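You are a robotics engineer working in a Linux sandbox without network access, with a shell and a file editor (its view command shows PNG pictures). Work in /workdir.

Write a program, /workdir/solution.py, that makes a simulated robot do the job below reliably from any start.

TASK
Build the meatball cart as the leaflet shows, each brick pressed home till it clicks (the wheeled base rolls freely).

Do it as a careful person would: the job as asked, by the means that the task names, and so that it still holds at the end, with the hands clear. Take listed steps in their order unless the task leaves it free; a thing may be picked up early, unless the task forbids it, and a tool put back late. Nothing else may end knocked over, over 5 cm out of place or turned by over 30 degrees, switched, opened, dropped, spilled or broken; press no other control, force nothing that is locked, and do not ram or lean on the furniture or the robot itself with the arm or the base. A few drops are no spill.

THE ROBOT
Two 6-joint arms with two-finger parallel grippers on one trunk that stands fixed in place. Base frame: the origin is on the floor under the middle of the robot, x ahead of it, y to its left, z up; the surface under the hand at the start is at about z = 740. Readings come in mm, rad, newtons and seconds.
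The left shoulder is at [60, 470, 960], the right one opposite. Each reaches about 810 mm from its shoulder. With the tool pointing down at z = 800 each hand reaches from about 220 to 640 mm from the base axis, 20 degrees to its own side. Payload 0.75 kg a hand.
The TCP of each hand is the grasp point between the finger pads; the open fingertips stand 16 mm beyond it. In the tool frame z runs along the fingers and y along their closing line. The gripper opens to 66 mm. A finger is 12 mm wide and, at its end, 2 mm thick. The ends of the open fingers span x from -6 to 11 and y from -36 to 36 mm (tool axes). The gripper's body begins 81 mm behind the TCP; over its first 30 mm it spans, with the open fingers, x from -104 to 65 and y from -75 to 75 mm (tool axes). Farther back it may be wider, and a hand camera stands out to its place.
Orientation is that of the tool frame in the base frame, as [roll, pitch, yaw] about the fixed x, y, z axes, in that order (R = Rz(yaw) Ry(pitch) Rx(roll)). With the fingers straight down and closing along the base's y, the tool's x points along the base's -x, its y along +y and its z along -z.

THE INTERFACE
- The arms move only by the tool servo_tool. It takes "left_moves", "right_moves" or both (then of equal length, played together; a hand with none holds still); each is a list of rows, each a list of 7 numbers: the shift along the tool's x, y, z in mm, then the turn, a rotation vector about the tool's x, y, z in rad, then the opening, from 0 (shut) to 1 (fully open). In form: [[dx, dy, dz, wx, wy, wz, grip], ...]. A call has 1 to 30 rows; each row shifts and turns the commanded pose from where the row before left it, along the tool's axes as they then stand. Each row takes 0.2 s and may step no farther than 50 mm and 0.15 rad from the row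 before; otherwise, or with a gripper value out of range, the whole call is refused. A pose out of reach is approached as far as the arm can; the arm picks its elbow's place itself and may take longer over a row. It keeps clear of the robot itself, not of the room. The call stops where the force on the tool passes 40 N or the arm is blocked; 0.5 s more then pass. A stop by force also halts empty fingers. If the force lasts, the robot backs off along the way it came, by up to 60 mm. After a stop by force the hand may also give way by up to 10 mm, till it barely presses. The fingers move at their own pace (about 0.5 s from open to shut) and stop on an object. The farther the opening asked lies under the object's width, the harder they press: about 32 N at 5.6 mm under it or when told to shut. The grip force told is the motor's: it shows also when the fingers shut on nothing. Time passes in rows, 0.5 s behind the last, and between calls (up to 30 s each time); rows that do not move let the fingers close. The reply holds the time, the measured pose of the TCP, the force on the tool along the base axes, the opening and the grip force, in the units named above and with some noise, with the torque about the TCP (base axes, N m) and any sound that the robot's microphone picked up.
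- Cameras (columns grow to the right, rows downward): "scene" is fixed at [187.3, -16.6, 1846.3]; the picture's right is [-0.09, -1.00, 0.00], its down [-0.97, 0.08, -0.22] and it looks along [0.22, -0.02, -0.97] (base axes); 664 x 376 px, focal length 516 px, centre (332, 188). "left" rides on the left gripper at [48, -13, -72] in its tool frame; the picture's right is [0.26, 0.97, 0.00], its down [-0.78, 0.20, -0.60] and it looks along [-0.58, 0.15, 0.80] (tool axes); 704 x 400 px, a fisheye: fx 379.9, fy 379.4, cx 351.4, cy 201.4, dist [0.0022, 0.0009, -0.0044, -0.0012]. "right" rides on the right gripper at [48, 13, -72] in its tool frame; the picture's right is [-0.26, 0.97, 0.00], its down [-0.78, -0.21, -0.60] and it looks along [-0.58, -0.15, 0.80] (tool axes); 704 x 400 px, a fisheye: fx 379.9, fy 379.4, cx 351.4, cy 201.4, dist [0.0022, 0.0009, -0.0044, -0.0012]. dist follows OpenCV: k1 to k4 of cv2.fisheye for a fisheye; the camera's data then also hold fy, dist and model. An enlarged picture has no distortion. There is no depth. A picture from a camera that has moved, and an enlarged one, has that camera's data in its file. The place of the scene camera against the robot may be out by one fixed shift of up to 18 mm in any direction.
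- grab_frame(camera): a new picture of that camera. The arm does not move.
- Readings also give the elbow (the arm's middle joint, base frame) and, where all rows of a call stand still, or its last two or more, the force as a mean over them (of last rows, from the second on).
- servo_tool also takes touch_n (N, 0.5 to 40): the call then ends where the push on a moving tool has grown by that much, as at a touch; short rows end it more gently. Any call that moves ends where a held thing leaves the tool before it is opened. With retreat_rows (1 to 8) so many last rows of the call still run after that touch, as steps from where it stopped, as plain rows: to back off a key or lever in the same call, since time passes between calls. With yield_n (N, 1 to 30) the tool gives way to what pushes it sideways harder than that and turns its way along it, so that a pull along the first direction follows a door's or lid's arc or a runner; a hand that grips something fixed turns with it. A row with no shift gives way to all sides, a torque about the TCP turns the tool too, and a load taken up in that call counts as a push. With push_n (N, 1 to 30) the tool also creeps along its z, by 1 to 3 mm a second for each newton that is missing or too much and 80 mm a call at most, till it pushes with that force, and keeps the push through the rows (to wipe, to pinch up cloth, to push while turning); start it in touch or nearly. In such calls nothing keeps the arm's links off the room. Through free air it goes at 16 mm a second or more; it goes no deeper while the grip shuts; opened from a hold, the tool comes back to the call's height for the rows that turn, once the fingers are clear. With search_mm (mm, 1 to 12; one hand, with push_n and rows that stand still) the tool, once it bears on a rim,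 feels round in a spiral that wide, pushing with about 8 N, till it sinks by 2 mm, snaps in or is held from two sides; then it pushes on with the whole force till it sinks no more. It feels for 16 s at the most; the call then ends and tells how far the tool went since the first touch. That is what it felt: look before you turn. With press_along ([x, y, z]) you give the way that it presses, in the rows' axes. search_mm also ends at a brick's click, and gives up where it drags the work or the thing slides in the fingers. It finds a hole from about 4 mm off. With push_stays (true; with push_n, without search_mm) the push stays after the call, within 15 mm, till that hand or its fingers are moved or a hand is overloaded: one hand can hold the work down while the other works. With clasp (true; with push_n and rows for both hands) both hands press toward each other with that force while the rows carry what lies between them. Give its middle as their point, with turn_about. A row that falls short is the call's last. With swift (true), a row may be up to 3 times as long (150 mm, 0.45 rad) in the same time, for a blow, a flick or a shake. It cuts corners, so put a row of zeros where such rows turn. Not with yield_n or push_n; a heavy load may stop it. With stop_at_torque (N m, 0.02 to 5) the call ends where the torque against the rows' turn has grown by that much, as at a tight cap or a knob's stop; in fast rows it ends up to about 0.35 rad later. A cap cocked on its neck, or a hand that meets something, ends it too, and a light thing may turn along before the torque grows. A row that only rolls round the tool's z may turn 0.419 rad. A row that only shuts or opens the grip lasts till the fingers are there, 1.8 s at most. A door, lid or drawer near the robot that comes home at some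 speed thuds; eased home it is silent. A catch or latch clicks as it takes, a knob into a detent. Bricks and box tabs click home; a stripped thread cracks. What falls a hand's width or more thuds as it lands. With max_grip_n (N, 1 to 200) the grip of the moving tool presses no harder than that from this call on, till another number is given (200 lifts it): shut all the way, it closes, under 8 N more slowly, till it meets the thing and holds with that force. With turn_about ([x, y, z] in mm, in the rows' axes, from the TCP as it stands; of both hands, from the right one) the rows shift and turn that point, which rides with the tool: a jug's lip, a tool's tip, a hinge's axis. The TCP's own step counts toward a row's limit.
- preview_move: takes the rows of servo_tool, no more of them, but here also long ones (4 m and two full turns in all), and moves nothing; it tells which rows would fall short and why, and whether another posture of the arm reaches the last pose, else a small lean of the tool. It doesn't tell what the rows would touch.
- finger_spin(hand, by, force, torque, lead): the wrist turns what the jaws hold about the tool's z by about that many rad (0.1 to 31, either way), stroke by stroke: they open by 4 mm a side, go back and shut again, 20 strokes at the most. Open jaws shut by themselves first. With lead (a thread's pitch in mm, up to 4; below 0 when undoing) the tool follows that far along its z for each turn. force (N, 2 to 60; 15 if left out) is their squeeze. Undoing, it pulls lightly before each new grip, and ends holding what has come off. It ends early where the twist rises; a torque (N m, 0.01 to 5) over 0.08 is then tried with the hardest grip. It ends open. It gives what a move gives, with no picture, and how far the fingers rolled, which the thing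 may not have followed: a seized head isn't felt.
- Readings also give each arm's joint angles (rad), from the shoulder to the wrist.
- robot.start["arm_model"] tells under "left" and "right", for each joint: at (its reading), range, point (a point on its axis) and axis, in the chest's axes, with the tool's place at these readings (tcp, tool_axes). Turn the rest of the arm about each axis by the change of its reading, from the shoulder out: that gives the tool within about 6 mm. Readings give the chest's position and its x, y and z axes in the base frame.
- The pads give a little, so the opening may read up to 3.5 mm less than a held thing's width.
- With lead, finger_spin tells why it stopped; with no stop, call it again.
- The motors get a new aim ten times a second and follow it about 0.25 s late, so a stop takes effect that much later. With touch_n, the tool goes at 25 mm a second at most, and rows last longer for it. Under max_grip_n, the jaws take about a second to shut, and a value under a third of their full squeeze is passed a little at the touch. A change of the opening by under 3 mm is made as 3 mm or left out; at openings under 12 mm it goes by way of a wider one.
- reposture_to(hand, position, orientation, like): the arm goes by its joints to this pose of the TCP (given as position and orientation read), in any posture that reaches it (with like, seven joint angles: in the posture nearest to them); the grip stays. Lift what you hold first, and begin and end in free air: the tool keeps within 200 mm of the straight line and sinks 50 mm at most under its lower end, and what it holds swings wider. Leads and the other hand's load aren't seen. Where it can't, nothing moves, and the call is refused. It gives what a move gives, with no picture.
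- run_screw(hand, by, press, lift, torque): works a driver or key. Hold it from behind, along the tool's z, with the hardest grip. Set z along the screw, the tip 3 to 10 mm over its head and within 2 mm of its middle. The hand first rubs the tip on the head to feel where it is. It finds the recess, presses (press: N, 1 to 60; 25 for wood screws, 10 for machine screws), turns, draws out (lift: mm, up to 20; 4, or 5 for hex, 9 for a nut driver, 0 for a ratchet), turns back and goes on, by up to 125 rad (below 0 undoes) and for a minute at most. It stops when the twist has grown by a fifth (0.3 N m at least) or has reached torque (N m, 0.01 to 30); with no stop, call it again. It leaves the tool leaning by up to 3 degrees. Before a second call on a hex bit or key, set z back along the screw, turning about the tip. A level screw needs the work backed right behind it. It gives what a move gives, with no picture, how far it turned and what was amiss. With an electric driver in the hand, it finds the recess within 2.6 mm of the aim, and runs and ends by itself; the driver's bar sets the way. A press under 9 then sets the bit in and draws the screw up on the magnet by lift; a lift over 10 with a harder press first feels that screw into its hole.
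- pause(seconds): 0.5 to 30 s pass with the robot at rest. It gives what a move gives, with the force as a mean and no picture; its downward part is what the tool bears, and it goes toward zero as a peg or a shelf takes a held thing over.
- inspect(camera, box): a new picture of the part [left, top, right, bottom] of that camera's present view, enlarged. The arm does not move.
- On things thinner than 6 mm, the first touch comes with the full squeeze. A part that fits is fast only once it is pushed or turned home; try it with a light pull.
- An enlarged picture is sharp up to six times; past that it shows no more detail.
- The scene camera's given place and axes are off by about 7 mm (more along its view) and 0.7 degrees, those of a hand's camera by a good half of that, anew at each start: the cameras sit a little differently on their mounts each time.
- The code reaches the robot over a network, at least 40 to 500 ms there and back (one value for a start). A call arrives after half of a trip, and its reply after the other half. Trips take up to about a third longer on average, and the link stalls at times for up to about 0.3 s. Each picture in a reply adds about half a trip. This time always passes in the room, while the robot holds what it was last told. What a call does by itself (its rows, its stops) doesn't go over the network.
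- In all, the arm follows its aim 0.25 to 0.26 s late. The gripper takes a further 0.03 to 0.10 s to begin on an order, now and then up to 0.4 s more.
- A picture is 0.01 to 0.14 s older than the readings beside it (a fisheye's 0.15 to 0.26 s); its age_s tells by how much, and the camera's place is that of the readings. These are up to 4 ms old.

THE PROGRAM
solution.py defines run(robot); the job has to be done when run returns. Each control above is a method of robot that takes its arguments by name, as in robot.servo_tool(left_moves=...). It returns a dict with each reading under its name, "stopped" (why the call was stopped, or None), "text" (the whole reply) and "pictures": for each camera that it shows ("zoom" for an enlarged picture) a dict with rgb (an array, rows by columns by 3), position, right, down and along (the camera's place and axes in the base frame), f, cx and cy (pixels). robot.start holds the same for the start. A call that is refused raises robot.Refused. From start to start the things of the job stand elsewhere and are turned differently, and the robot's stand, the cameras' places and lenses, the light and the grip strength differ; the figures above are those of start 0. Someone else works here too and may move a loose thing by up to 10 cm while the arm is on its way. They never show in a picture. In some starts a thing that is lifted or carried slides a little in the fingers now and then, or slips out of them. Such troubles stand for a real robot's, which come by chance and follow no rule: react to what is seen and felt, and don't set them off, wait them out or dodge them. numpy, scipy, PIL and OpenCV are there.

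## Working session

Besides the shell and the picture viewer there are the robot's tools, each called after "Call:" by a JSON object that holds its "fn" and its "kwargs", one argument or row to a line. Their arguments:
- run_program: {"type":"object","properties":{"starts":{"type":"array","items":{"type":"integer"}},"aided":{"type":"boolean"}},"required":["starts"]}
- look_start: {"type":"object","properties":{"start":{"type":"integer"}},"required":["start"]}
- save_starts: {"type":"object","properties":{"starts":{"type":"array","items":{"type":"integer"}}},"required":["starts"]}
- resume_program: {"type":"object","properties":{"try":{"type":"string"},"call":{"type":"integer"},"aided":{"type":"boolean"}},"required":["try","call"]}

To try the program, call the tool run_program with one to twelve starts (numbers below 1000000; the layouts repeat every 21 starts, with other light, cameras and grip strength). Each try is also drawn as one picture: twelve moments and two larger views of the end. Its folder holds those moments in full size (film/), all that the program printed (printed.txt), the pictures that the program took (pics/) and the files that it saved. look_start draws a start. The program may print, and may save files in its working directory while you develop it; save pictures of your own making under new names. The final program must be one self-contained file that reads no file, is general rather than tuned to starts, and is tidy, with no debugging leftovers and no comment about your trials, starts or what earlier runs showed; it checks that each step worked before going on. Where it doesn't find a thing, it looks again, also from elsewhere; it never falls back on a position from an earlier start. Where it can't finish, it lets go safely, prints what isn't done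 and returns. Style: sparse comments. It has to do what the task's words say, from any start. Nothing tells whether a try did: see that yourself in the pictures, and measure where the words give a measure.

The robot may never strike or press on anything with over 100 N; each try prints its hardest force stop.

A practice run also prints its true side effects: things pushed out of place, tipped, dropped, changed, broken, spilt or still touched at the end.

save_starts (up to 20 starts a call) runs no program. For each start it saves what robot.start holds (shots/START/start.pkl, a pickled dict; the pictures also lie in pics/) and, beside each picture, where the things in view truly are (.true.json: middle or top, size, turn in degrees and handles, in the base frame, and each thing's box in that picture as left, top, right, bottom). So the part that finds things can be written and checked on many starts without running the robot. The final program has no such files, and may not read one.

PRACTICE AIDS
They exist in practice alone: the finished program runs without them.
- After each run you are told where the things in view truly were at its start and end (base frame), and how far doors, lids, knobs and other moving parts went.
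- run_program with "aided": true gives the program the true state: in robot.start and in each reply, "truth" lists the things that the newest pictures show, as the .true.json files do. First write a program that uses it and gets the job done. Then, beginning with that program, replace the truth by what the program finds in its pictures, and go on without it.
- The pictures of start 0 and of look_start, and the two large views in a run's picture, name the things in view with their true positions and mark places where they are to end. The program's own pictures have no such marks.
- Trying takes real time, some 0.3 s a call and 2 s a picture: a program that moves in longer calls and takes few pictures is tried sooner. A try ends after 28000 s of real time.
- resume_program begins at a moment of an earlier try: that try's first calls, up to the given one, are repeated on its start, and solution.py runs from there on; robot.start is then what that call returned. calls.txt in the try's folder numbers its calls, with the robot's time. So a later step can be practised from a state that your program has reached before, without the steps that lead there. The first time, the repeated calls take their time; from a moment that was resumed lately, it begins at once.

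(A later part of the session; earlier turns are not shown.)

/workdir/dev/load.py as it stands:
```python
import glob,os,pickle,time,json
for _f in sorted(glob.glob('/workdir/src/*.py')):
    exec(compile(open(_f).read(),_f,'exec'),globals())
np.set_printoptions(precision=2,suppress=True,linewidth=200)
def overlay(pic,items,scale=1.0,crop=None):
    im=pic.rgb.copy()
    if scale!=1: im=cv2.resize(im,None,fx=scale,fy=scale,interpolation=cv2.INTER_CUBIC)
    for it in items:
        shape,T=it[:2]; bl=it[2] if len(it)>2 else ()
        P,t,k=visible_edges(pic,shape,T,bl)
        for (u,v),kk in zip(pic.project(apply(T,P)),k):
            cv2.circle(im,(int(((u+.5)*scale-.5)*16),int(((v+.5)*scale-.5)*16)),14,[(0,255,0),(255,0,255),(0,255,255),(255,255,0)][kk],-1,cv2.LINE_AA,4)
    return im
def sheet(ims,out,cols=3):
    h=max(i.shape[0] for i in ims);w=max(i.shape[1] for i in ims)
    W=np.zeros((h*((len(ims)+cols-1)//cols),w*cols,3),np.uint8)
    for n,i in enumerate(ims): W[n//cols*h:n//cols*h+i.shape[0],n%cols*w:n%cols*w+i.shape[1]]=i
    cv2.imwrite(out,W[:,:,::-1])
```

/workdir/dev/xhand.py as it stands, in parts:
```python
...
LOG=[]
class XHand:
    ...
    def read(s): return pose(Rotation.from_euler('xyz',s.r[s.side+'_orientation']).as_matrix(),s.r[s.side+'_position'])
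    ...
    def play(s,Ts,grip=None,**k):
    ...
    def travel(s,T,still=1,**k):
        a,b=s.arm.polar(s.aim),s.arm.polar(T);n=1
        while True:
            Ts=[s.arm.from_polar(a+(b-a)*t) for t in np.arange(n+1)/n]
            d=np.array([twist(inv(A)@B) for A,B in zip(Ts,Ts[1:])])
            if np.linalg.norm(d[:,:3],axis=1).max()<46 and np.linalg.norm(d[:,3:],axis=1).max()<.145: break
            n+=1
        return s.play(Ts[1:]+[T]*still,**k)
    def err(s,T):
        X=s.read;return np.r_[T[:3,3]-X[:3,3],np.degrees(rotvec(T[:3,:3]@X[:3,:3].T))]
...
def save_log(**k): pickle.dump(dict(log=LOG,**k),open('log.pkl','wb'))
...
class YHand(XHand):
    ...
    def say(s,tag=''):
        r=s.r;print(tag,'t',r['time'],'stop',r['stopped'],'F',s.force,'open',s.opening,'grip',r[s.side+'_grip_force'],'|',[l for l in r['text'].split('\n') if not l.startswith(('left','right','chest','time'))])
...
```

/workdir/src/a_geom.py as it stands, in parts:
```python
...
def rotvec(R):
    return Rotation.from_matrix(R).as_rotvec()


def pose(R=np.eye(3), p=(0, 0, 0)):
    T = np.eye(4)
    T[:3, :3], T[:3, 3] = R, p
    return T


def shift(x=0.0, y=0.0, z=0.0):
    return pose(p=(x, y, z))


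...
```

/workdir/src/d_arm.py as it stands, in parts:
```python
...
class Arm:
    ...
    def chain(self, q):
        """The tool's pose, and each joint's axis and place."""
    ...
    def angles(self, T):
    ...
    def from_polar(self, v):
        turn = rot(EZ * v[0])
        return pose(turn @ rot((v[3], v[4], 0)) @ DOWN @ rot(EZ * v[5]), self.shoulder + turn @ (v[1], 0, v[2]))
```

```bash
cd /workdir && cat > dev/t9.py <<'E'
exec(open('/workdir/dev/load.py').read()); exec(open('/workdir/dev/xhand.py').read())
import sys
D=pickle.load(open(sys.argv[1]+'/log.pkl','rb'))
st=pickle.load(open('/workdir/shots/0/start.pkl','rb'));arm=Arm(st['arm_model']['left'],np.array(st['chest position']))
print(st['arm_model']['left'])
M=[l for l in D['log'] if l['kind']=='move' and l['h']=='left']
P=[l for l in D['log'] if l['kind']=='pic'];print({k:np.array(v).tolist() for k,v in P[3]['pic'].items() if k!='rgb'})
for l in M:
    r=l['r'];T=pose(Rotation.from_euler('xyz',r['left_orientation']).as_matrix(),r['left_position'])
    q=arm.angles(T);qa=arm.angles(l['cmd']);_,ax,pl=arm.chain(q)
    j=np.array(r['left_joint angles'])[[0,1,3,4,5,6]]*[-1,1,1,-1,1,-1]
    print(r['time'],'j',(j*1e3).round(0),'q-j',((q-j)*1e3).round(1),'aim-j',((qa-j)*1e3).round(1),r['right_position'],r['right_orientation'],r['right_joint angles'][1:6])
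E
python3 dev/t9.py runs/007_start18
```

```text
{'at': [1.05976, 0.30159, 0.0, 1.19939, 0.00052, 1.65754, 1.05523], 'range': [[-3.05433, 3.05433], [-1.81514, 1.22173], [0.0, 0.0], [0.03491, 3.10669], [-3.05433, 3.05433], [-1.8326, 2.19911], [-3.05433, 3.05433]], 'point': [[60.0, 470.0, -48.0], [60.0, 470.0, 0.0], [60.0, 470.0, 0.0], [131.4, 342.7, 268.8], [229.0, 168.7, 282.7], [277.8, 81.6, 289.7], [276.9, 83.2, 184.9]], 'axis': [[0.0, 0.0, -1.0], [0.8722, 0.4891, 0.0], [0.0, 0.0, 0.0], [0.8722, 0.4891, 0.0], [-0.488, 0.8701, -0.0697], [0.8722, 0.4891, -0.0005], [0.0087, -0.0146, 0.9999]], 'slides': [False, False, False, False, False, False, False], 'tcp': [276.1, 84.6, 90.0], 'tool_axes': [[-1.0, 0.0036, 0.008], [0.0037, 0.9999, 0.0145], [-0.0079, 0.0146, -0.9999]]}
{'position': [409.9, 456.4, 830.0], 'right': [0.1468, 0.9887, 0.029], 'down': [0.8062, -0.1366, 0.5756], 'along': [0.5731, -0.0612, -0.8172], 'f': 538.9, 'cx': 355.0, 'cy': 355.0, 'age_s': 0.175}
5.2 j [ -56.  278. 1808.   44. 1068.  328.] q-j [   1.3  195.2 -196.2   -1.2   -0.2   -0.6] aim-j [  -0.8  203.8 -191.7    7.    -7.6   -4.5] [431.5, -542.2, 950.7] [3.124, -0.019, 2.937] [0.134, 0.0, 1.773, 0.017, 1.255]
6.5 j [ -58.  424. 1880.   45.  843.  326.] q-j [   1.3  194.9 -194.9   -0.4   -0.2   -0.7] aim-j [   1.2  204.2 -195.8    6.     3.2   -2.5] [431.3, -542.2, 950.7] [3.124, -0.019, 2.937] [0.133, 0.0, 1.773, 0.017, 1.255]
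7.6 j [ -59.  483. 1887.   45.  791.  319.] q-j [  -1.5  195.4 -195.     1.1   -1.3   -1.3] aim-j [  -2.5  205.8 -198.4    9.6    3.4  -11.8] [431.2, -542.2, 950.7] [3.124, -0.019, 2.937] [0.133, 0.0, 1.775, 0.017, 1.255]
8.9 j [ -61.  550. 1887.   45.  742.  312.] q-j [  -0.8  194.6 -194.6    1.6   -1.4   -1.8] aim-j [  -2.   202.3 -197.6    9.6   -6.4  -12.1] [431.1, -542.2, 950.7] [3.124, -0.019, 2.937] [0.133, 0.0, 1.775, 0.017, 1.253]
9.7 j [ -63.  550. 1887.   45.  733.  307.] q-j [   1.4  195.5 -196.3   -1.3   -0.4    2.4] aim-j [  -0.1  199.5 -197.2    9.    -7.3   -6.8] [431.1, -542.2, 950.7] [3.124, -0.019, 2.937] [0.133, 0.0, 1.775, 0.017, 1.253]
10.4 j [ -63.  550. 1885.   45.  733.  307.] q-j [   0.7  194.6 -195.6    0.5   -0.7   -0.6] aim-j [  -0.4  195.9 -193.    11.3   -9.1   -5.6] [431.0, -542.2, 950.7] [3.124, -0.019, 2.937] [0.133, 0.0, 1.775, 0.017, 1.253]
11.4 j [ -63.  550. 1883.   45.  733.  311.] q-j [   0.4  195.1 -194.5    0.6   -0.3   -2.9] aim-j [  -0.4  195.9 -191.    11.3   -9.1   -9.6] [431.0, -542.2, 950.8] [3.124, -0.019, 2.937] [0.131, 0.0, 1.775, 0.017, 1.253]
12.9 j [ -65.  407. 1866.   44.  906.  316.] q-j [   1.1  195.3 -194.5    0.7   -0.3   -1.1] aim-j [   1.6  177.7 -197.7    3.3    2.6   -1.5] [430.8, -542.4, 950.6] [3.124, -0.019, 2.937] [0.131, 0.0, 1.777, 0.017, 1.253]
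14.7 j [-672.  414. 1689.   51. 1052. -969.] q-j [  -0.5  195.4 -193.3    1.2   -0.1   -0.8] aim-j [  -3.2  198.2 -192.2   -5.5   -0.3   -6.9] [430.7, -542.4, 950.7] [3.124, -0.018, 2.937] [0.131, 0.0, 1.777, 0.017, 1.253]
15.9 j [-672.  476. 1710.   54.  967. -977.] q-j [   0.9  195.5 -195.3   -0.9    0.2   -0.7] aim-j [  -3.2  199.6 -182.9   -8.8   -9.1    1.7] [430.6, -542.4, 950.7] [3.124, -0.018, 2.937] [0.131, 0.0, 1.777, 0.017, 1.253]
17.3 j [ -681.   527.  1742.    54.   897. -1002.] q-j [   0.3  195.4 -194.6    1.9   -1.5   -2.3] aim-j [  -3.8  204.  -190.7   -4.9   -8.8    0.2] [430.6, -542.4, 950.8] [3.124, -0.018, 2.937] [0.131, 0.0, 1.777, 0.017, 1.253]
18.1 j [ -681.   532.  1742.    54.   894. -1002.] q-j [   0.4  194.8 -194.2    2.1   -3.3   -2.5] aim-j [  -3.8  203.5 -199.2   -3.8   -3.9    0.2] [430.5, -542.4, 950.8] [3.124, -0.018, 2.937] [0.129, 0.0, 1.777, 0.017, 1.253]
18.8 j [ -681.   532.  1735.    54.   895. -1002.] q-j [   0.6  195.  -194.5    1.9   -0.8   -2. ] aim-j [  -4.   203.6 -201.    -2.8    1.9    0.5] [430.5, -542.4, 950.8] [3.124, -0.018, 2.937] [0.129, 0.0, 1.777, 0.017, 1.253]
19.8 j [-681.  534. 1733.   59.  878. -998.] q-j [   0.4  194.8 -194.7    1.    -1.1   -3.2] aim-j [  -5.2  202.5 -193.9   -3.8    0.7   -1.5] [430.5, -542.4, 950.9] [3.124, -0.018, 2.937] [0.129, 0.0, 1.777, 0.017, 1.253]
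20.7 j [-682.  536. 1735.   61.  881. -997.] q-j [   0.1  195.6 -195.     0.5    0.1   -2.5] aim-j [  -5.2  199.7 -188.6   -5.9   -3.2   -3.3] [430.5, -542.4, 950.9] [3.124, -0.018, 2.937] [0.129, 0.0, 1.777, 0.017, 1.253]
21.5 j [ -684.   536.  1735.    63.   881. -1002.] q-j [   0.2  194.5 -192.5    0.    -3.1   -0.5] aim-j [  -2.9  195.9 -182.9   -9.5   -8.3   -0.8] [430.5, -542.4, 950.9] [3.124, -0.018, 2.937] [0.129, 0.0, 1.777, 0.017, 1.253]
22.3 j [ -684.   536.  1744.    56.   874. -1002.] q-j [   0.2  194.5 -195.5    0.4   -0.9   -1.4] aim-j [  -0.7  193.3 -188.8   -5.6   -3.1   -0.2] [430.4, -542.4, 951.0] [3.124, -0.018, 2.937] [0.129, 0.0, 1.777, 0.017, 1.253]
23.0 j [ -684.   536.  1744.    58.   874. -1007.] q-j [   0.1  194.7 -195.4   -1.    -0.2    0.2] aim-j [   1.5  190.7 -191.8   -4.    -0.2    6.2] [430.4, -542.4, 951.0] [3.124, -0.018, 2.937] [0.129, 0.0, 1.778, 0.017, 1.253]
23.8 j [ -684.   536.  1744.    65.   874. -1005.] q-j [  -0.5  196.5 -196.7    1.2    0.7   -2.5] aim-j [   3.7  187.9 -194.8   -8.1    2.     9. ] [430.4, -542.4, 951.0] [3.124, -0.018, 2.937] [0.129, 0.0, 1.778, 0.017, 1.253]
24.7 j [ -684.   536.  1744.    66.   874. -1004.] q-j [  -0.2  196.2 -196.7    0.2    0.8   -1.2] aim-j [   3.7  193.2 -193.8   -8.8   -4.2    7.6] [430.4, -542.4, 951.1] [3.124, -0.018, 2.937] [0.129, 0.0, 1.778, 0.017, 1.253]
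25.5 j [ -684.   536.  1744.    66.   867. -1004.] q-j [   0.4  194.9 -194.6    1.5   -0.7   -1.7] aim-j [   3.7  198.5 -193.    -8.5   -3.4    7.1] [430.4, -542.4, 951.1] [3.124, -0.018, 2.937] [0.129, 0.0, 1.778, 0.017, 1.253]
26.2 j [ -684.   536.  1744.    66.   864. -1004.] q-j [  -0.1  195.4 -195.1    1.7   -1.3   -2.4] aim-j [   3.7  203.9 -192.2   -8.2   -6.6    6.6] [430.6, -542.3, 951.3] [3.124, -0.016, 2.937] [0.129, 0.0, 1.778, 0.017, 1.253]
27.2 j [ -684.   536.  1744.    66.   862. -1004.] q-j [   0.4  195.2 -194.9    0.2   -1.1   -1. ] aim-j [   3.7  209.3 -191.5   -7.9  -10.7    6.2] [430.6, -542.3, 951.3] [3.124, -0.016, 2.937] [0.127, 0.0, 1.778, 0.017, 1.253]
27.9 j [ -686.   538.  1744.    66.   855. -1005.] q-j [   0.1  194.6 -195.7    0.1   -0.4   -0.3] aim-j [   5.7  212.8 -190.8   -7.6   -9.8    6.7] [430.5, -542.3, 951.3] [3.124, -0.016, 2.937] [0.127, 0.0, 1.778, 0.017, 1.253]
28.9 j [ -688.   539.  1742.    66.   850. -1005.] q-j [  -0.4  195.9 -195.7    2.5   -0.2   -4.5] aim-j [   7.7  217.3 -188.2   -7.3  -10.9    6.2] [430.5, -542.3, 951.4] [3.124, -0.016, 2.937] [0.127, 0.0, 1.778, 0.017, 1.253]
29.7 j [ -691.   541.  1738.    65.   845. -1009.] q-j [   0.   195.5 -195.6    0.7    0.2   -1. ] aim-j [  10.7  220.8 -183.7   -6.   -11.9    9.7] [430.5, -542.3, 951.4] [3.124, -0.016, 2.937] [0.127, 0.0, 1.778, 0.017, 1.253]
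30.4 j [ -693.   541.  1738.    65.   838. -1011.] q-j [   0.1  195.6 -195.4   -0.9   -0.7    1. ] aim-j [  12.7  226.3 -183.3   -5.7  -10.9   11.3] [430.5, -542.3, 951.4] [3.124, -0.016, 2.937] [0.127, 0.0, 1.778, 0.017, 1.253]
32.0 j [ -700.   545.  1733.    63.   822. -1012.] q-j [  -0.8  194.4 -194.7    1.5    0.4   -4. ] aim-j [  -0.8  194.4 -194.7    1.5    0.4   -4. ] [430.5, -542.3, 951.5] [3.124, -0.016, 2.937] [0.127, 0.0, 1.778, 0.017, 1.253]
32.9 j [-700.  550. 1733.   58.  812. -998.] q-j [  -1.4  195.2 -194.6    3.4   -3.    -5.8] aim-j [  -0.8  189.4 -194.7    6.5   10.4  -18. ] [430.5, -542.3, 951.6] [3.124, -0.016, 2.937] [0.127, 0.0, 1.778, 0.017, 1.253]
34.5 j [-681.  510. 1724.   59.  932. -997.] q-j [  -0.1  196.1 -195.8    2.5   -0.2   -2.6] aim-j [ -19.8  131.3 -216.3   -1.    18.9   -8.9] [430.5, -542.4, 951.6] [3.124, -0.016, 2.937] [0.127, 0.0, 1.778, 0.017, 1.253]
```

```bash
cd /workdir && cat > solution.py <<'E'
exec(open('/workdir/dev/load.py').read()); exec(open('/workdir/dev/xhand.py').read())
def run(robot):
    try: main(robot)
    finally: save_log(fingers={h.side:h.fingers for h in H})
H=[]
def main(robot):
    L,R=YHand(robot,'left'),YHand(robot,'right');H.extend([L,R])
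    R.travel(R.arm.from_polar([-.2,380,0,0,0,0]))
    h=L
    X=h.arm.from_polar([-.68,450,-110,0,0,-.5])
    h.travel(shift(z=60)@X)
    t=time.time()
    h.r=robot.reposture_to(hand='left',position=X[:3,3].tolist(),orientation=Rotation.from_matrix(X[:3,:3]).as_euler('xyz').tolist());h.aim=X
    h.say('reposture');print(time.time()-t,h.err(X))
    h.play([X]*2)
    q0=h.arm.angles(X);q=q0.copy()
    def to(qs,tag):
        h.play([h.arm.chain(x)[0] for x in qs]);LOG[-1]['tag']=tag
    for d,n in((1,36),(-1,60),(1,24)):
        for i in range(n):
            q=q+d*1e-3*np.array([1,1.5,1,1,1,1]);to([q],'stair')
    rng=np.random.default_rng(0)
    for n in (2,5,12):
        for rep in range(3):
            s=np.ones(6)*.04
            to([q0-s]*2+[q0-s*(1-t) for t in np.arange(1,n+1)/n],f'ramp{n}');to([q0]*2,'still')
    for n,a in((10,.03),(24,.03),(24,.015)):
        for rep in range(3):
            to([q0+rng.normal(0,.02,6)],'kick')
            to([q0+a*(1-i/n)*(-1)**(i//(1+(n>10)))*np.array([.5,1,.7,.5,.7,.5]) for i in range(n)]+[q0],f'dither{n}_{a}');to([q0]*2,'still')
E
cat > dev/t10.py <<'E'
exec(open('/workdir/dev/load.py').read()); exec(open('/workdir/dev/xhand.py').read())
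import sys
D=pickle.load(open(sys.argv[1]+'/log.pkl','rb'))
st=pickle.load(open('/workdir/shots/0/start.pkl','rb'));arm=Arm(st['arm_model']['left'],np.array(st['chest position']))
M=[l for l in D['log'] if l['kind']=='move' and l['h']=='left' and 'tag' in l]
def joints(r):
    T=pose(Rotation.from_euler('xyz',r['left_orientation']).as_matrix(),r['left_position'])
    j=np.array(r['left_joint angles'])[[0,1,3,4,5,6]]*[-1,1,1,-1,1,-1]*[1,1,1,-1,1,-1]*[1,1,1,-1,1,-1]+[0,.1952,-.1952,0,0,0]
    q=arm.angles(T)
    for it in range(2):
        X,ax,pl=arm.chain(q)
        Jp=np.cross(ax,X[:3,3]-pl).T;Je=np.cross(ax,pl[2]-pl).T*(np.arange(6)<2)
        A=np.vstack([Jp/.04,ax.T/.0006,Je/.04,np.eye(6)/.0006])
        b=np.r_[(T[:3,3]-X[:3,3])/.04,rotvec(T[:3,:3]@X[:3,:3].T)/.0006,(r['left_elbow']-pl[2])/.04,(j-q)/.0006]
        q=q+np.linalg.lstsq(A,b,rcond=None)[0]
    return q,T
q0=None
for l in M:
    r=l['r'];q,T=joints(r);qa=arm.angles(l['cmd'])
    if q0 is None: q0=q;p0=T[:3,3]
    print(l['tag'],r['time'],'dq',((q-q0)*1e3).round(1),'lag',((qa-q)*1e3).round(1),rot(EZ*.68)@(T[:3,3]-p0))
E
```

```text
(no output)
```

Call:
{"fn": "run_program", "kwargs": {
  "starts": [18]
}}

```text
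start 18: the program ran to its end; ended at 184 s after 169 calls; force stops 0; side effects: none; picture: runs/008_start18/film.png
truly, at the start (base frame, mm): dark grey wheeled base middle [407.0, 156.0, 758.0], turned -76.0 degrees; blue two-by-four brick middle [271.0, 44.0, 752.0], turned 149.0 degrees; blue two-by-four brick middle [455.0, 454.0, 752.0], turned -25.0 degrees; white one-by-four brick middle [503.0, 316.0, 752.0], turned 105.0 degrees; light green round brick middle [288.0, -22.0, 752.0], turned 113.0 degrees; yellow three-by-four building plate middle [324.0, -352.0, 745.0], turned 168.0 degrees; yellow three-by-four building plate middle [343.0, 586.0, 745.0], turned -101.0 degrees; grey round brick middle [534.0, -186.0, 752.0], turned -175.0 degrees; black two-by-two building plate middle [391.0, -226.0, 745.0], turned 134.0 degrees; orange two-by-two brick middle [543.0, 17.0, 752.0], turned -99.0 degrees; white round brick middle [459.0, -264.0, 752.0], turned -68.0 degrees; red round brick middle [418.0, 557.0, 752.0], turned -128.0 degrees; brown round brick middle [305.0, 189.0, 752.0], turned 147.0 degrees; white one-by-four window frame middle [434.0, 335.0, 761.0], turned -12.0 degrees; white one-by-four window frame middle [239.0, -362.0, 761.0], turned -46.0 degrees; red two-by-eight building plate middle [408.0, -44.0, 745.0], turned -60.0 degrees
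truly, at the end (base frame, mm): dark grey wheeled base middle [407.0, 156.0, 758.0], turned -76.0 degrees; blue two-by-four brick middle [271.0, 44.0, 752.0], turned 149.0 degrees; blue two-by-four brick middle [455.0, 454.0, 752.0], turned -25.0 degrees; white one-by-four brick middle [503.0, 316.0, 752.0], turned 105.0 degrees; light green round brick middle [288.0, -22.0, 752.0], turned 113.0 degrees; yellow three-by-four building plate middle [324.0, -352.0, 745.0], turned 168.0 degrees; yellow three-by-four building plate middle [343.0, 586.0, 745.0], turned -101.0 degrees; grey round brick middle [534.0, -186.0, 752.0], turned -175.0 degrees; black two-by-two building plate middle [391.0, -226.0, 745.0], turned 134.0 degrees; orange two-by-two brick middle [543.0, 17.0, 752.0], turned -99.0 degrees; white round brick middle [459.0, -264.0, 752.0], turned -68.0 degrees; red round brick middle [418.0, 557.0, 752.0], turned -128.0 degrees; brown round brick middle [305.0, 189.0, 752.0], turned 147.0 degrees; white one-by-four window frame middle [434.0, 335.0, 761.0], turned -12.0 degrees; white one-by-four window frame middle [239.0, -362.0, 761.0], turned -46.0 degrees; red two-by-eight building plate middle [408.0, -44.0, 745.0], turned -60.0 degrees
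reposture t 5.9 stop None F [ 0.8 -0.6  4.5] open 66.0 grip 0.1 | []
0.5909419059753418 [ 1.11 -0.76  1.2  -0.16 -0.38 -0.14]
```

```bash
cd /workdir && python3 dev/t10.py runs/008_start18 | cut -c1-150
```

```text
stair 7.8 dq [0. 0. 0. 0. 0. 0.] lag [ 1.6 -6.7 -6.9  0.1 -3.1  1. ] [0. 0. 0.]
stair 8.5 dq [-0.1  0.1  0.   1.6 -0.4 -0.4] lag [ 2.7 -5.4 -5.9 -0.4 -1.7  2.5] [ 0.09  0.2  -0.1 ]
stair 9.3 dq [ 1.6  2.2  0.   1.2 -1.2  1.5] lag [ 2.  -5.9 -4.9  0.9  0.1  1.5] [ 0.01  0.78 -1.  ]
stair 10.1 dq [ 3.2  4.1 -1.8  2.7  0.5  5.4] lag [ 1.4 -6.3 -2.1  0.4 -0.5 -1.4] [ 0.05  1.84 -1.3 ]
stair 10.8 dq [ 5.2  5.7 -3.   0.9  2.   6.9] lag [ 0.4 -6.4  0.1  3.2 -1.1 -1.9] [-0.11  2.36 -1.6 ]
stair 11.6 dq [ 5.6  6.8  1.7  8.4 -1.3  3.2] lag [ 1.  -6.  -3.5 -3.3  3.2  2.8] [-1.08  3.88 -3.5 ]
stair 12.3 dq [ 5.5  6.8  2.5  8.6 -1.   3.1] lag [ 2.1 -4.5 -3.4 -2.5  3.9  3.9] [-1.44  3.85 -3.7 ]
stair 13.1 dq [ 5.7 12.   1.9  9.1  2.6  3.2] lag [ 2.9 -8.2 -1.8 -2.   1.4  4.9] [-2.63  4.05 -5.8 ]
stair 13.8 dq [ 6.4 12.   3.6  9.6  2.6  4.4] lag [ 3.2 -6.7 -2.5 -1.5  2.3  4.7] [-3.23  4.47 -6.2 ]
stair 14.6 dq [ 9.5 12.3  7.1  6.4  3.   6.8] lag [ 1.  -5.6 -5.   2.7  2.9  3.3] [-4.65  5.11 -7.2 ]
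stair 15.3 dq [13.5 16.1  6.4  6.1 10.  11. ] lag [-1.9 -7.8 -3.2  4.  -3.   0.1] [-6.25  6.78 -8.6 ]
stair 16.1 dq [14.2 16.3  7.1  7.1  9.3 11.6] lag [-1.6 -6.5 -3.   4.  -1.4  0.5] [-6.41  7.29 -8.9 ]
stair 16.8 dq [15.5 16.6  7.2  8.9  7.9 12.7] lag [-1.9 -5.3 -2.1  3.2  1.   0.3] [-6.17  8.26 -9.1 ]
stair 17.6 dq [16.4 20.   6.7 13.8  9.4 14.5] lag [-1.8 -7.2 -0.6 -0.7  0.5 -0.5] [ -6.75   9.46 -10.4 ]
stair 18.4 dq [16.2 20.   7.1 14.4  9.3 15.3] lag [-0.6 -5.7  0.  -0.3  1.6 -0.2] [ -6.89   9.47 -10.5 ]
stair 19.1 dq [15.2 22.3  7.2 17.5 14.3 14.1] lag [ 1.4 -6.5  0.9 -2.4 -2.3  1.9] [ -8.22   9.69 -11.4 ]
stair 19.9 dq [15.6 22.4  9.  18.2 14.  16.1] lag [ 2.  -5.1  0.1 -2.1 -1.1  0.9] [ -8.83   9.96 -11.9 ]
stair 20.6 dq [17.3 25.5  8.1 16.2 17.5 17.1] lag [ 1.3 -6.7  2.   0.9 -3.6  1. ] [ -9.72  10.27 -12.9 ]
stair 21.4 dq [18.3 25.9  8.6 17.5 17.  19.3] lag [ 1.3 -5.6  2.5  0.6 -2.1 -0.2] [ -9.79  10.99 -13.3 ]
stair 22.1 dq [20.5 27.6  9.3 17.1 17.2 21.5] lag [ 0.1 -5.9  2.8  2.  -1.3 -1.4] [-10.34  11.83 -14.2 ]
stair 22.9 dq [21.3 29.5 10.3 17.7 17.5 22.8] lag [ 0.3 -6.2  2.9  2.4 -0.6 -1.8] [-11.    12.33 -15.2 ]
stair 23.6 dq [23.7 31.3  9.8 17.4 20.3 25.7] lag [-1.1 -6.5  4.3  3.7 -2.4 -3.6] [-11.67  13.32 -15.8 ]
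stair 24.5 dq [23.8 31.4 11.5 18.6 19.5 25.4] lag [-0.2 -5.1  3.6  3.5 -0.6 -2.3] [-12.14  13.59 -16.3 ]
stair 25.2 dq [23.6 31.9 13.6 24.3 20.6 21.5] lag [ 1.  -4.2  2.5 -1.2 -0.7  2.5] [-13.12  14.47 -17.1 ]
stair 26.0 dq [25.2 36.7 14.7 20.6 19.4 24.3] lag [ 0.4 -7.4  2.5  3.5  1.5  0.8] [-13.85  14.26 -19.5 ]
stair 26.8 dq [25.5 40.8 12.6 23.1 28.8 25.5] lag [  1.1 -10.    5.5   2.   -6.9   0.6] [-15.7   14.96 -20.4 ]
stair 27.5 dq [27.4 40.2 16.  21.6 26.9 27.9] lag [ 0.2 -8.   3.1  4.5 -3.9 -0.8] [-16.43  15.39 -21.1 ]
stair 28.3 dq [27.9 40.2 20.  22.3 24.8 26.9] lag [ 0.7 -6.4  0.1  4.8 -0.9  1.1] [-17.47  15.71 -22.  ]
stair 29.0 dq [26.7 41.4 21.1 30.9 25.2 24.3] lag [ 2.9 -6.1  0.  -2.8 -0.3  4.8] [-18.13  16.85 -22.8 ]
stair 29.8 dq [28.6 43.5 20.9 29.6 30.3 26.3] lag [ 2.  -6.7  1.2 -0.5 -4.4  3.8] [-19.43  17.34 -23.5 ]
stair 30.5 dq [28.5 45.5 19.1 30.5 33.1 26.5] lag [ 3.1 -7.3  4.  -0.4 -6.2  4.6] [-19.63  17.44 -23.8 ]
stair 31.3 dq [28.7 45.4 22.3 30.  32.8 26.8] lag [ 3.9 -5.6  1.8  1.1 -4.9  5.3] [-20.77  17.41 -24.4 ]
stair 32.0 dq [31.5 49.4 23.5 30.1 34.7 30.4] lag [ 2.1 -8.1  1.7  2.  -5.7  2.7] [-22.13  18.62 -26.4 ]
stair 32.8 dq [31.6 49.4 23.8 30.3 34.4 30.4] lag [ 3.  -6.6  2.4  2.8 -4.5  3.7] [-22.2  18.7 -26.5]
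stair 33.6 dq [36.8 49.7 27.1 27.9 33.9 35.1] lag [-1.2 -5.4  0.   6.2 -3.  -0. ] [-23.45  20.26 -27.3 ]
stair 34.5 dq [36.9 50.3 29.  36.1 33.  34.7] lag [-0.3 -4.5 -0.8 -1.  -1.1  1.4] [-24.01  21.74 -28.1 ]
stair 35.3 dq [37.1 50.3 29.3 32.8 32.9 36.6] lag [-1.4 -6.  -2.2  1.2 -2.  -1.5] [-24.13  21.25 -28.2 ]
stair 36.1 dq [36.8 50.3 29.6 32.8 35.7 36.5] lag [-2.2 -7.5 -3.5  0.3 -5.8 -2.5] [-24.79  21.11 -28.2 ]
stair 36.9 dq [35.5 52.  27.4 34.7 35.5 35.4] lag [ -1.9 -10.8  -2.3  -2.6  -6.6  -2.4] [-24.22  21.05 -28.3 ]
stair 37.6 dq [34.  51.9 26.9 32.2 36.2 34.2] lag [ -1.4 -12.1  -2.8  -1.1  -8.3  -2.2] [-24.14  19.83 -28.1 ]
stair 38.4 dq [34.  52.  26.9 29.  31.5 34.4] lag [ -2.4 -13.7  -3.8   1.1  -4.6  -3.3] [-23.2   19.31 -28.3 ]
stair 39.1 dq [33.5 52.  26.9 28.3 31.3 34.8] lag [ -2.9 -15.2  -4.8   0.8  -5.4  -4.7] [-23.17  18.95 -28.3 ]
stair 39.9 dq [33.6 52.  26.2 26.3 32.2 34.4] lag [ -4.  -16.7  -5.    1.8  -7.3  -5.3] [-23.06  18.65 -28.1 ]
stair 40.7 dq [33.8 51.9 25.4 25.6 31.6 34.6] lag [ -5.2 -18.1  -5.2   1.5  -7.7  -6.5] [-22.63  18.61 -27.9 ]
stair 41.4 dq [28.4 51.6 23.6 30.4 31.6 26.1] lag [ -0.8 -19.3  -4.4  -4.3  -8.7   0.9] [-21.85  17.31 -27.4 ]
stair 42.2 dq [28.2 51.6 18.2 26.3 32.2 28. ] lag [ -1.6 -20.8  -0.   -1.2 -10.3  -2. ] [-19.94  16.54 -26.2 ]
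stair 43.1 dq [28.1 51.5 17.8 24.8 32.3 30.3] lag [ -2.5 -22.3  -0.7  -0.7 -11.4  -5.3] [-19.83  16.25 -26.1 ]
stair 43.9 dq [26.8 51.6 17.4 25.2 26.3 25.8] lag [ -2.2 -23.8  -1.3  -2.1  -6.4  -1.8] [-18.46  15.68 -26.2 ]
stair 44.6 dq [26.8 51.6 17.  24.5 26.1 26. ] lag [ -3.3 -25.3  -1.9  -2.4  -7.2  -3. ] [-18.26  15.58 -26.1 ]
stair 45.4 dq [26.6 51.6 16.7 24.7 25.  25.8] lag [ -4.  -26.9  -2.5  -3.6  -7.1  -3.7] [-17.92  15.48 -26.1 ]
stair 46.1 dq [24.4 49.7 18.5 20.  22.7 26.9] lag [ -2.8 -26.4  -5.3   0.1  -5.8  -5.9] [-17.74  13.82 -25.9 ]
stair 46.9 dq [24.3 49.6 15.6 20.6 22.9 25.7] lag [ -3.7 -27.8  -3.4  -1.5  -7.   -5.6] [-16.66  13.92 -25.2 ]
stair 47.7 dq [23.8 49.5 15.  19.8 23.1 24.6] lag [ -4.2 -29.2  -3.8  -1.7  -8.2  -5.5] [-16.49  13.55 -25.  ]
stair 48.4 dq [23.8 47.5 14.2 18.3 17.7 24.3] lag [ -5.2 -28.7  -4.1  -1.2  -3.8  -6.2] [-14.88  13.31 -24.  ]
stair 49.2 dq [22.7 47.5 14.5 15.8 17.1 25.3] lag [ -5.1 -30.2  -5.4   0.3  -4.2  -8.3] [-14.84  12.31 -24.1 ]
stair 49.9 dq [19.4 47.1 11.2 21.3 17.7 22.7] lag [ -2.8 -31.3  -3.   -6.2  -5.8  -6.7] [-13.65  12.11 -23.1 ]
stair 50.7 dq [19.3 47.  10.4 20.6 18.3 13.4] lag [ -3.7 -32.7  -3.3  -6.5  -7.4   1.7] [-13.53  11.95 -22.9 ]
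stair 51.5 dq [18.2 46.2  8.6 16.7 16.8 14.6] lag [ -3.6 -33.4  -2.4  -3.6  -6.9  -0.6] [-12.52  10.71 -22.  ]
stair 52.2 dq [18.1 46.2  8.2 16.7 16.9 14.6] lag [ -4.5 -34.9  -3.   -4.6  -8.   -1.6] [-12.38  10.7  -21.9 ]
stair 53.0 dq [17.2 41.2 10.4 12.9 11.6 16. ] lag [ -4.7 -31.4  -6.3  -1.7  -3.7  -4. ] [-11.29   9.51 -20.6 ]
stair 53.7 dq [17.1 41.1 10.1 12.8 11.9 15.5] lag [ -5.6 -32.8  -6.9  -2.6  -5.   -4.4] [-11.23   9.44 -20.4 ]
stair 54.5 dq [15.  37.7  9.6 11.7 11.3 13.6] lag [ -4.4 -30.9  -7.5  -2.6  -5.4  -3.6] [-10.49   8.36 -18.8 ]
stair 55.2 dq [13.2 35.2 11.  12.4  9.3 12.5] lag [ -3.6 -29.9  -9.8  -4.3  -4.4  -3.5] [-10.19   7.83 -18.1 ]
stair 56.0 dq [13.2 34.7  9.3 10.  10.1 12.6] lag [ -4.6 -30.9  -9.1  -2.9  -6.2  -4.6] [ -9.74   7.43 -17.4 ]
stair 56.7 dq [12.2 34.7  6.7  7.5  9.8 13.7] lag [ -4.6 -32.4  -7.5  -1.4  -6.9  -6.6] [ -8.7    6.47 -16.8 ]
stair 57.5 dq [11.5 33.6  6.9  6.7  8.9 12. ] lag [ -4.9 -32.8  -8.8  -1.5  -7.   -6. ] [ -8.47   6.02 -16.4 ]
stair 58.2 dq [ 9.1 31.7  7.2  5.6  7.2 10.1] lag [ -3.5 -32.4 -10.1  -1.4  -6.2  -5. ] [ -7.88   4.82 -15.8 ]
stair 59.0 dq [ 8.6 31.7  4.9  2.1  6.9 10.7] lag [ -4.1 -33.9  -8.8   1.   -7.   -6.6] [ -6.97   4.01 -15.3 ]
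stair 59.9 dq [ 5.5 21.4  6.6  2.4 -5.4  4.8] lag [ -1.9 -25.1 -11.5  -0.3   4.3  -1.7] [ -3.84   2.68 -11.2 ]
stair 60.6 dq [ 5.  21.4  6.   1.9 -3.2  4.7] lag [ -2.4 -26.6 -11.9  -0.7   1.1  -2.6] [ -4.09   2.35 -11.  ]
stair 61.4 dq [ 2.7 22.7  3.5  3.1 -0.4  0.7] lag [ -1.1 -29.4 -10.4  -3.   -2.7   0.3] [ -4.02   1.63 -10.8 ]
stair 62.1 dq [ 0.8 21.5  4.7  4.5 -4.5 -0.6] lag [ -0.2 -29.7 -12.5  -5.4   0.4   0.6] [ -3.36   1.14 -10.7 ]
stair 62.9 dq [ 0.1 21.4  4.1  3.6 -4.2  0.3] lag [ -0.6 -31.1 -13.   -5.4  -0.9  -1.3] [ -3.2    0.62 -10.5 ]
stair 63.6 dq [-0.6 20.5  0.1  1.1 -0.2 -1.5] lag [ -0.8 -31.7  -9.9  -4.   -5.9  -0.5] [-2.58 -0.15 -8.9 ]
stair 64.4 dq [-0.1 15.7  4.8 -1.9 -6.3 -0.5] lag [ -2.3 -28.4 -15.7  -2.   -0.8  -2.5] [-2.26 -0.54 -8.3 ]
stair 65.2 dq [-0.4 15.2  2.7 -3.8 -5.1 -0.1] lag [ -3.  -29.4 -14.6  -1.   -3.   -3.8] [-1.74 -1.02 -7.5 ]
stair 65.9 dq [-3.  16.5 -4.4 -2.6 -1.7 -1.8] lag [ -1.4 -32.2  -8.4  -3.3  -7.4  -3.1] [-0.13 -1.91 -6.1 ]
stair 66.7 dq [-3.3 11.3 -2.4 -3.7 -3.8 -1.7] lag [ -2.1 -28.5 -11.5  -3.2  -6.3  -4.3] [ 0.26 -2.23 -4.4 ]
stair 67.4 dq [-3.4 11.2 -3.2 -4.7 -3.4 -1.5] lag [ -3.  -29.9 -11.7  -3.2  -7.7  -5.5] [ 0.45 -2.47 -4.1 ]
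stair 68.3 dq [-4.4 11.4 -6.6 -6.2 -4.4 -7.7] lag [ -3.  -31.6  -9.3  -2.7  -7.7  -0.3] [ 1.86 -3.25 -3.4 ]
stair 69.0 dq [ -6.1   9.8  -5.9  -4.1  -7.  -11. ] lag [ -2.3 -31.5 -11.   -5.8  -6.1   2.1] [ 2.33 -3.52 -2.9 ]
stair 69.8 dq [ -9.4  10.3  -9.   -4.6  -4.1 -12. ] lag [ -0.1 -33.5  -8.9  -6.2 -10.    2.1] [ 2.67 -5.05 -2.2 ]
stair 70.5 dq [ -9.4   5.4  -9.4  -9.6 -14.2 -11.8] lag [ -1.  -30.1  -9.5  -2.3  -0.8   0.8] [ 5.48 -5.98  0.  ]
stair 71.3 dq [ -9.3   5.4  -9.8 -10.  -14.2 -11.7] lag [ -2.1 -31.6 -10.1  -2.9  -1.8  -0.3] [ 5.62 -6.    0.1 ]
stair 72.0 dq [-10.    5.2 -11.6 -11.  -13.2 -11.8] lag [ -2.4 -32.9  -9.3  -2.9  -3.9  -1.2] [ 6.06 -6.54  0.7 ]
stair 72.8 dq [-12.6   3.4  -9.8 -10.2 -16.1 -13.3] lag [ -0.8 -32.6 -12.1  -4.7  -1.9  -0.7] [ 6.24 -7.56  1.  ]
stair 73.6 dq [-12.4   2.1 -11.8 -10.6 -17.5 -13. ] lag [ -2.1 -32.8 -11.1  -5.3  -1.6  -1.9] [ 7.38 -7.54  2.  ]
stair 74.3 dq [-13.6   2.  -13.  -12.5 -18.  -14.1] lag [ -1.8 -34.2 -10.9  -4.3  -2.   -1.8] [ 7.92 -8.52  2.4 ]
stair 75.1 dq [-13.8   1.9 -15.5 -12.7 -17.5 -14.2] lag [ -2.6 -35.6  -9.4  -5.1  -3.6  -2.8] [ 8.68 -8.67  3.1 ]
stair 75.8 dq [-16.7  -1.  -17.4 -13.4 -21.8 -17.4] lag [ -0.7 -34.2  -8.5  -5.5  -0.3  -0.5] [ 10.45 -10.07   5.  ]
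stair 76.6 dq [-17.7  -4.3 -15.3 -12.7 -25.5 -19.1] lag [ -0.8 -32.5 -11.6  -7.2   2.5   0.1] [ 10.86 -10.25   5.9 ]
stair 77.3 dq [-17.8  -4.8 -17.8 -12.8 -23.  -19.1] lag [ -1.6 -33.4 -10.1  -8.1  -1.   -0.8] [ 11.21 -10.36   6.9 ]
stair 78.1 dq [-18.   -9.5 -15.9 -22.2 -27.5 -17.3] lag [ -2.4 -30.2 -13.    0.3   2.4  -3.7] [ 12.09 -12.09   8.4 ]
stair 78.8 dq [-17.7 -10.3 -17.4 -22.  -26.2 -16.2] lag [ -3.7 -31.  -12.5  -0.9   0.1  -5.8] [ 12.32 -11.9    9.3 ]
stair 79.6 dq [-18.4 -12.2 -18.5 -23.9 -25.7 -17.5] lag [ -4.1 -30.6 -12.4  -0.   -1.3  -5.5] [ 12.81 -12.66  10.5 ]
stair 80.3 dq [-20.8 -14.  -16.  -22.4 -29.3 -19.1] lag [ -2.6 -30.2 -15.9  -2.5   1.3  -4.9] [ 12.94 -13.46  10.5 ]
stair 81.1 dq [-20.7 -14.2 -16.7 -22.9 -28.8 -18.9] lag [ -1.7 -28.6 -14.2  -1.    1.8  -4.1] [ 13.08 -13.47  10.8 ]
stair 81.9 dq [-20.8 -14.4 -16.9 -22.2 -29.7 -20.1] lag [ -0.6 -26.8 -13.   -0.7   3.6  -1.8] [ 13.3  -13.42  11.  ]
stair 82.6 dq [-20.8 -14.4 -17.  -22.  -31.2 -20.7] lag [  0.4 -25.3 -11.9   0.1   6.2  -0.3] [ 13.66 -13.39  11.1 ]
stair 83.4 dq [-21.  -14.5 -17.3 -22.5 -29.  -20.1] lag [  1.6 -23.7 -10.6   1.6   4.9   0.2] [ 13.28 -13.56  11.2 ]
stair 84.1 dq [-19.1 -15.7 -15.9 -25.9 -30.4 -17.3] lag [  0.7 -21.  -11.    6.    7.4  -1.7] [ 13.3  -13.42  11.3 ]
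stair 84.9 dq [-19.1 -15.8 -16.2 -16.6 -28.7 -21.2] lag [  1.7 -19.4  -9.7  -2.3   6.6   3.2] [ 13.04 -11.83  11.4 ]
stair 85.7 dq [-19.1 -15.8 -16.1 -17.  -27.7 -21.1] lag [  2.6 -17.9  -8.8  -0.9   6.7   4.1] [ 12.82 -11.88  11.4 ]
stair 86.4 dq [-18.2 -16.  -16.2 -15.4 -27.2 -21.1] lag [  2.8 -16.3  -7.7  -1.5   7.1   5.1] [ 12.76 -11.16  11.5 ]
stair 87.2 dq [-18.4 -15.8 -16.3 -11.6 -23.2 -20.7] lag [  4.  -14.9  -6.6  -4.3   4.2   5.7] [ 12.03 -10.59  11.4 ]
stair 87.9 dq [-18.1 -15.8 -16.3 -11.5 -22.7 -21.1] lag [  4.7 -13.4  -5.6  -3.3   4.7   7.1] [ 11.91 -10.43  11.4 ]
stair 88.7 dq [-12.8 -15.6 -16.3 -13.5 -17.1 -14.4] lag [  0.4 -12.1  -4.6  -0.3   0.    1.4] [10.77 -8.39 11.3 ]
stair 89.4 dq [-12.3 -15.6 -16.  -13.1 -17.1 -12.3] lag [  0.9 -10.6  -3.9   0.2   1.1   0.3] [10.66 -8.1  11.2 ]
stair 90.3 dq [-11.3 -15.6 -15.1 -12.1 -16.7 -11. ] lag [ 0.8 -9.1 -3.8  0.3  1.6  0.1] [10.32 -7.35 11.  ]
stair 91.0 dq [-11.3 -15.3 -10.6  -8.9 -18.2 -10.9] lag [ 1.8 -7.9 -7.2 -2.   4.2  0.9] [ 9.09 -6.79  9.6 ]
stair 91.8 dq [-11.1 -15.3 -10.3 -10.5 -17.7  -8.4] lag [ 2.7 -6.4 -6.6  0.6  4.6 -0.6] [ 8.86 -6.98  9.5 ]
stair 92.5 dq [-10.2 -15.5 -10.3  -8.8 -15.4  -8.4] lag [ 2.8 -4.7 -5.6 -0.1  3.3  0.4] [ 8.37 -6.22  9.6 ]
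stair 93.3 dq [ -7.8 -13.3 -11.6 -11.4  -9.7  -5.6] lag [ 1.4 -5.4 -3.3  3.5 -1.3 -1.4] [ 7.43 -5.69  9.  ]
stair 94.1 dq [ -7.3 -13.1 -10.2 -11.5 -11.   -4.3] lag [ 1.9 -4.1 -3.7  4.6  0.9 -1.7] [ 7.24 -5.46  8.5 ]
stair 94.8 dq [ -6.2 -13.2  -5.7  -9.8 -10.9  -3.2] lag [ 1.8 -2.5 -7.2  3.9  1.9 -1.8] [ 5.63 -4.58  7.4 ]
stair 95.6 dq [ -6.3  -7.7  -5.4  -1.1 -10.2  -5.4] lag [ 2.9 -6.6 -6.5 -3.8  2.2  1.5] [ 4.8  -3.07  4.8 ]
stair 96.3 dq [-6.2 -7.6 -5.2 -1.3 -9.9 -5.3] lag [ 3.8 -5.1 -5.7 -2.6  2.8  2.4] [ 4.65 -3.05  4.7 ]
stair 97.1 dq [-4.7 -4.1 -7.  -2.3 -2.7 -2.8] lag [ 3.3 -7.1 -2.9 -0.6 -3.3  0.9] [ 3.42 -2.64  3.7 ]
stair 97.8 dq [-4.8 -4.  -6.8 -2.5 -2.8 -2.8] lag [ 4.4 -5.7 -2.1  0.6 -2.3  1.9] [ 3.34 -2.7   3.6 ]
stair 98.6 dq [-3.5 -3.6 -4.6 -0.3 -4.2 -1.7] lag [ 4.1 -4.6 -3.3 -0.6  0.1  1.7] [ 2.88 -1.66  2.8 ]
ramp2 99.9 dq [ -1.  -11.1  -1.1  -4.9  -9.8  -3.3] lag [ 1.6  2.9 -6.8  4.   5.7  3.3] [ 3.62 -1.45  5.2 ]
still 100.9 dq [-2.1 -9.9  0.6 -1.5 -9.4 -4.7] lag [ 2.7  1.7 -8.5  0.6  5.3  4.8] [ 2.79 -1.22  4.3 ]
ramp2 102.3 dq [  0.  -10.8   2.7  -5.6 -14.3  -3.1] lag [  0.6   2.6 -10.6   4.7  10.3   3.1] [ 3.16 -1.05  4.1 ]
still 103.2 dq [ -0.3 -10.6   7.1  -5.1 -15.1  -2.4] lag [  0.9   2.3 -15.    4.2  11.1   2.4] [ 1.8  -1.11  2.8 ]
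ramp2 104.6 dq [  5.5   0.8  -8.   -5.1 -13.5   5. ] lag [-4.9 -9.   0.1  4.2  9.4 -5. ] [5.41 1.42 1.7 ]
still 105.5 dq [  5.6   1.6  -5.4  -2.2 -12.6   3.3] lag [-5.  -9.8 -2.5  1.3  8.6 -3.3] [4.33 1.96 0.5 ]
ramp5 107.5 dq [-3.  -4.  -8.5  1.  -5.8 -6.8] lag [ 3.6 -4.2  0.6 -1.8  1.7  6.8] [ 4.64 -1.13  3.9 ]
still 108.4 dq [-3.  -3.9 -4.2  0.8 -6.4 -6.7] lag [ 3.5 -4.3 -3.7 -1.7  2.3  6.8] [ 3.22 -1.12  2.7 ]
ramp5 110.4 dq [-0.9 -5.2 -5.8 -8.5 -9.8  4.2] lag [ 1.5 -3.  -2.1  7.6  5.7 -4.1] [ 4.7  -1.99  3.7 ]
still 111.3 dq [-1.4 -0.2 -8.1 -5.8  0.2  3.2] lag [ 2.  -8.   0.2  5.  -4.3 -3.2] [ 2.73 -1.78  2.3 ]
ramp5 113.3 dq [-0.8 -1.8 -9.  -3.2 -6.5 -1.6] lag [ 1.4 -6.5  1.1  2.4  2.4  1.6] [ 4.66 -0.99  3.1 ]
still 114.3 dq [-0.7 -0.5 -9.8 -1.1 -3.9 -1.6] lag [ 1.3 -7.7  1.9  0.3 -0.2  1.6] [ 4.2  -0.59  2.9 ]
ramp12 117.6 dq [-2.8 -3.3 -9.3 -3.9 -3.6 -5.5] lag [ 3.4 -5.   1.4  3.  -0.4  5.5] [ 4.41 -1.96  3.8 ]
still 118.6 dq [-2.7 -3.1 -7.7 -3.8 -4.2 -5.5] lag [ 3.3 -5.1 -0.2  2.9  0.2  5.5] [ 3.99 -1.92  3.3 ]
ramp12 121.9 dq [ -4.2  -3.3 -11.1  -4.4  -0.8  -8.1] lag [ 4.8 -4.9  3.2  3.5 -3.2  8.1] [ 4.47 -2.82  4.3 ]
still 122.9 dq [ -4.2  -3.1 -10.   -4.9  -1.6  -7.9] lag [ 4.8 -5.1  2.1  4.  -2.4  8. ] [ 4.25 -2.87  3.9 ]
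ramp12 126.2 dq [ -3.5  -3.8 -10.4  -1.5  -5.4  -8.4] lag [ 4.1 -4.5  2.5  0.6  1.4  8.4] [ 5.13 -1.89  4.4 ]
still 127.2 dq [-2.6 -3.2 -9.2 -0.1 -4.5 -6.8] lag [ 3.2 -5.1  1.3 -0.8  0.5  6.8] [ 4.57 -1.19  3.7 ]
kick 128.0 dq [ 1.6 -3.1 -5.2 -4.  -4.4  6.7] lag [  1.5  -7.8  10.1   5.2 -10.4   0.5] [ 3.11 -0.19  2.6 ]
dither10_0.03 130.7 dq [ 1.2  9.2 -0.8 -1.5 -4.7 -2.5] lag [ -0.6 -17.5  -7.1   0.7   0.6   2.5] [ 0.23  0.19 -4.  ]
still 131.7 dq [ 1.2  9.3 -1.2 -1.7 -1.6 -1.4] lag [ -0.6 -17.5  -6.7   0.8  -2.4   1.5] [-0.27  0.17 -3.9 ]
kick 132.4 dq [ 24.2  13.8  -8.9 -22.9 -13.   -2.6] lag [  2.5  -3.1 -13.   -3.3  -3.6   3.5] [ 4.06  6.75 -3.8 ]
dither10_0.03 135.2 dq [-2.6 11.9 -5.2 -3.6 -3.   2.6] lag [  3.2 -20.1  -2.7   2.7  -1.   -2.6] [ 1.01 -1.88 -3.9 ]
still 136.1 dq [-2.5 12.  -5.5 -3.8 -2.4  1.7] lag [  3.1 -20.2  -2.4   3.   -1.6  -1.7] [ 1.01 -1.88 -3.9 ]
kick 136.9 dq [-46.5  10.2 -18.8 -12.9  -9.6  -6.1] lag [  0.6 -22.8 -14.1  -2.7  -5.3  -0.3] [  6.84 -23.41   0.1 ]
dither10_0.03 139.6 dq [ 0.2 14.9 -7.2 -5.4 -0.6  2.5] lag [  0.4 -23.1  -0.7   4.6  -3.5  -2.5] [ 0.9  -0.95 -4.8 ]
still 140.6 dq [ 0.3 14.8 -7.  -5.4 -0.6  2.1] lag [  0.2 -23.1  -0.8   4.5  -3.5  -2. ] [ 0.83 -0.87 -4.8 ]
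kick 141.3 dq [ 6.6 20.7 -8.4 22.1 -4.5  4.7] lag [  2.3  -8.1  -2.1   4.4 -12.8   2.4] [ 1.34  6.61 -7.  ]
dither24_0.03 146.9 dq [ 1.  10.  -2.2 -4.5 -3.1 -0.9] lag [ -0.4 -18.3  -5.7   3.6  -1.    0.9] [ 0.24 -0.45 -3.9 ]
still 147.9 dq [ 0.9 10.1 -2.7 -4.6 -2.6 -0.9] lag [ -0.3 -18.3  -5.1   3.8  -1.5   0.9] [ 0.3  -0.53 -3.8 ]
kick 148.6 dq [ 15.4  10.1 -14.6 -15.8  -3.5   0.2] lag [  3.2 -16.4  -8.1  -3.5  -9.8   4.3] [ 4.63  4.13 -0.7 ]
dither24_0.03 154.2 dq [ 4.2  6.2  0.4 -4.9 -3.8  3.9] lag [ -3.6 -14.4  -8.2   4.   -0.3  -3.8] [-0.05  0.86 -2.9 ]
still 155.2 dq [ 4.2  6.2 -0.5 -4.9 -2.8  3.9] lag [ -3.6 -14.4  -7.3   4.   -1.2  -3.8] [ 0.09  0.84 -2.7 ]
kick 155.9 dq [-16.2   5.3  -1.2   3.8   1.2   4. ] lag [ -3.5 -17.7  -9.8   6.1  -1.    3.1] [-0.42 -6.64 -2.1 ]
dither24_0.03 161.5 dq [ 0.6  9.5 -1.3 -5.1 -7.   0.6] lag [ -0.  -17.7  -6.5   4.2   2.9  -0.6] [ 0.77 -0.79 -3.9 ]
still 162.4 dq [ 0.6  9.4 -1.1 -5.1 -6.8  0.6] lag [ -0.1 -17.6  -6.8   4.2   2.7  -0.6] [ 0.63 -0.78 -3.9 ]
kick 163.2 dq [ -7.4   9.1   9.4  21.3 -26.6  32.2] lag [ -5.1 -19.9  -1.7   7.7  -2.6  -1.9] [ 0.94  0.11 -6.5 ]
dither24_0.015 168.8 dq [-1.2  5.9  1.4 -2.9 -7.  -0.9] lag [  1.8 -14.1  -9.2   2.1   2.9   0.9] [ 0.24 -1.09 -3.  ]
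still 169.8 dq [-1.3  6.   0.5 -2.7 -4.1 -1. ] lag [  1.9 -14.3  -8.4   1.8   0.    1. ] [-0.04 -1.06 -2.9 ]
kick 170.6 dq [28.8  9.7  0.5 -6.8 19.2 37.8] lag [-1.3 -2.3 -3.  -0.4  5.9  1.5] [-5.32 11.51 -4.2 ]
dither24_0.015 176.1 dq [ 0.7  9.4 -3.9 -5.2  0.1 -0.3] lag [ -0.1 -17.6  -4.    4.3  -4.2   0.4] [ 0.27 -0.81 -3.2 ]
still 177.1 dq [ 0.7  9.4 -3.9 -5.2  0.1 -0.3] lag [ -0.1 -17.6  -4.    4.3  -4.2   0.4] [ 0.27 -0.81 -3.2 ]
kick 177.8 dq [ 35.4  19.8   1.5 -20.2   1.    9.9] lag [ 1.2 -1.8 -2.2 -4.9 -5.2  3.3] [-3.28 12.01 -9.1 ]
dither24_0.015 183.4 dq [ 0.4  8.1 -2.6 -3.7  2.4  4.6] lag [  0.2 -16.3  -5.3   2.8  -6.5  -4.6] [-0.5  -0.66 -2.9 ]
still 184.3 dq [ 0.4  8.1 -2.7 -3.5  2.2  4.6] lag [  0.1 -16.3  -5.2   2.6  -6.3  -4.6] [-0.42 -0.6  -2.9 ]
```

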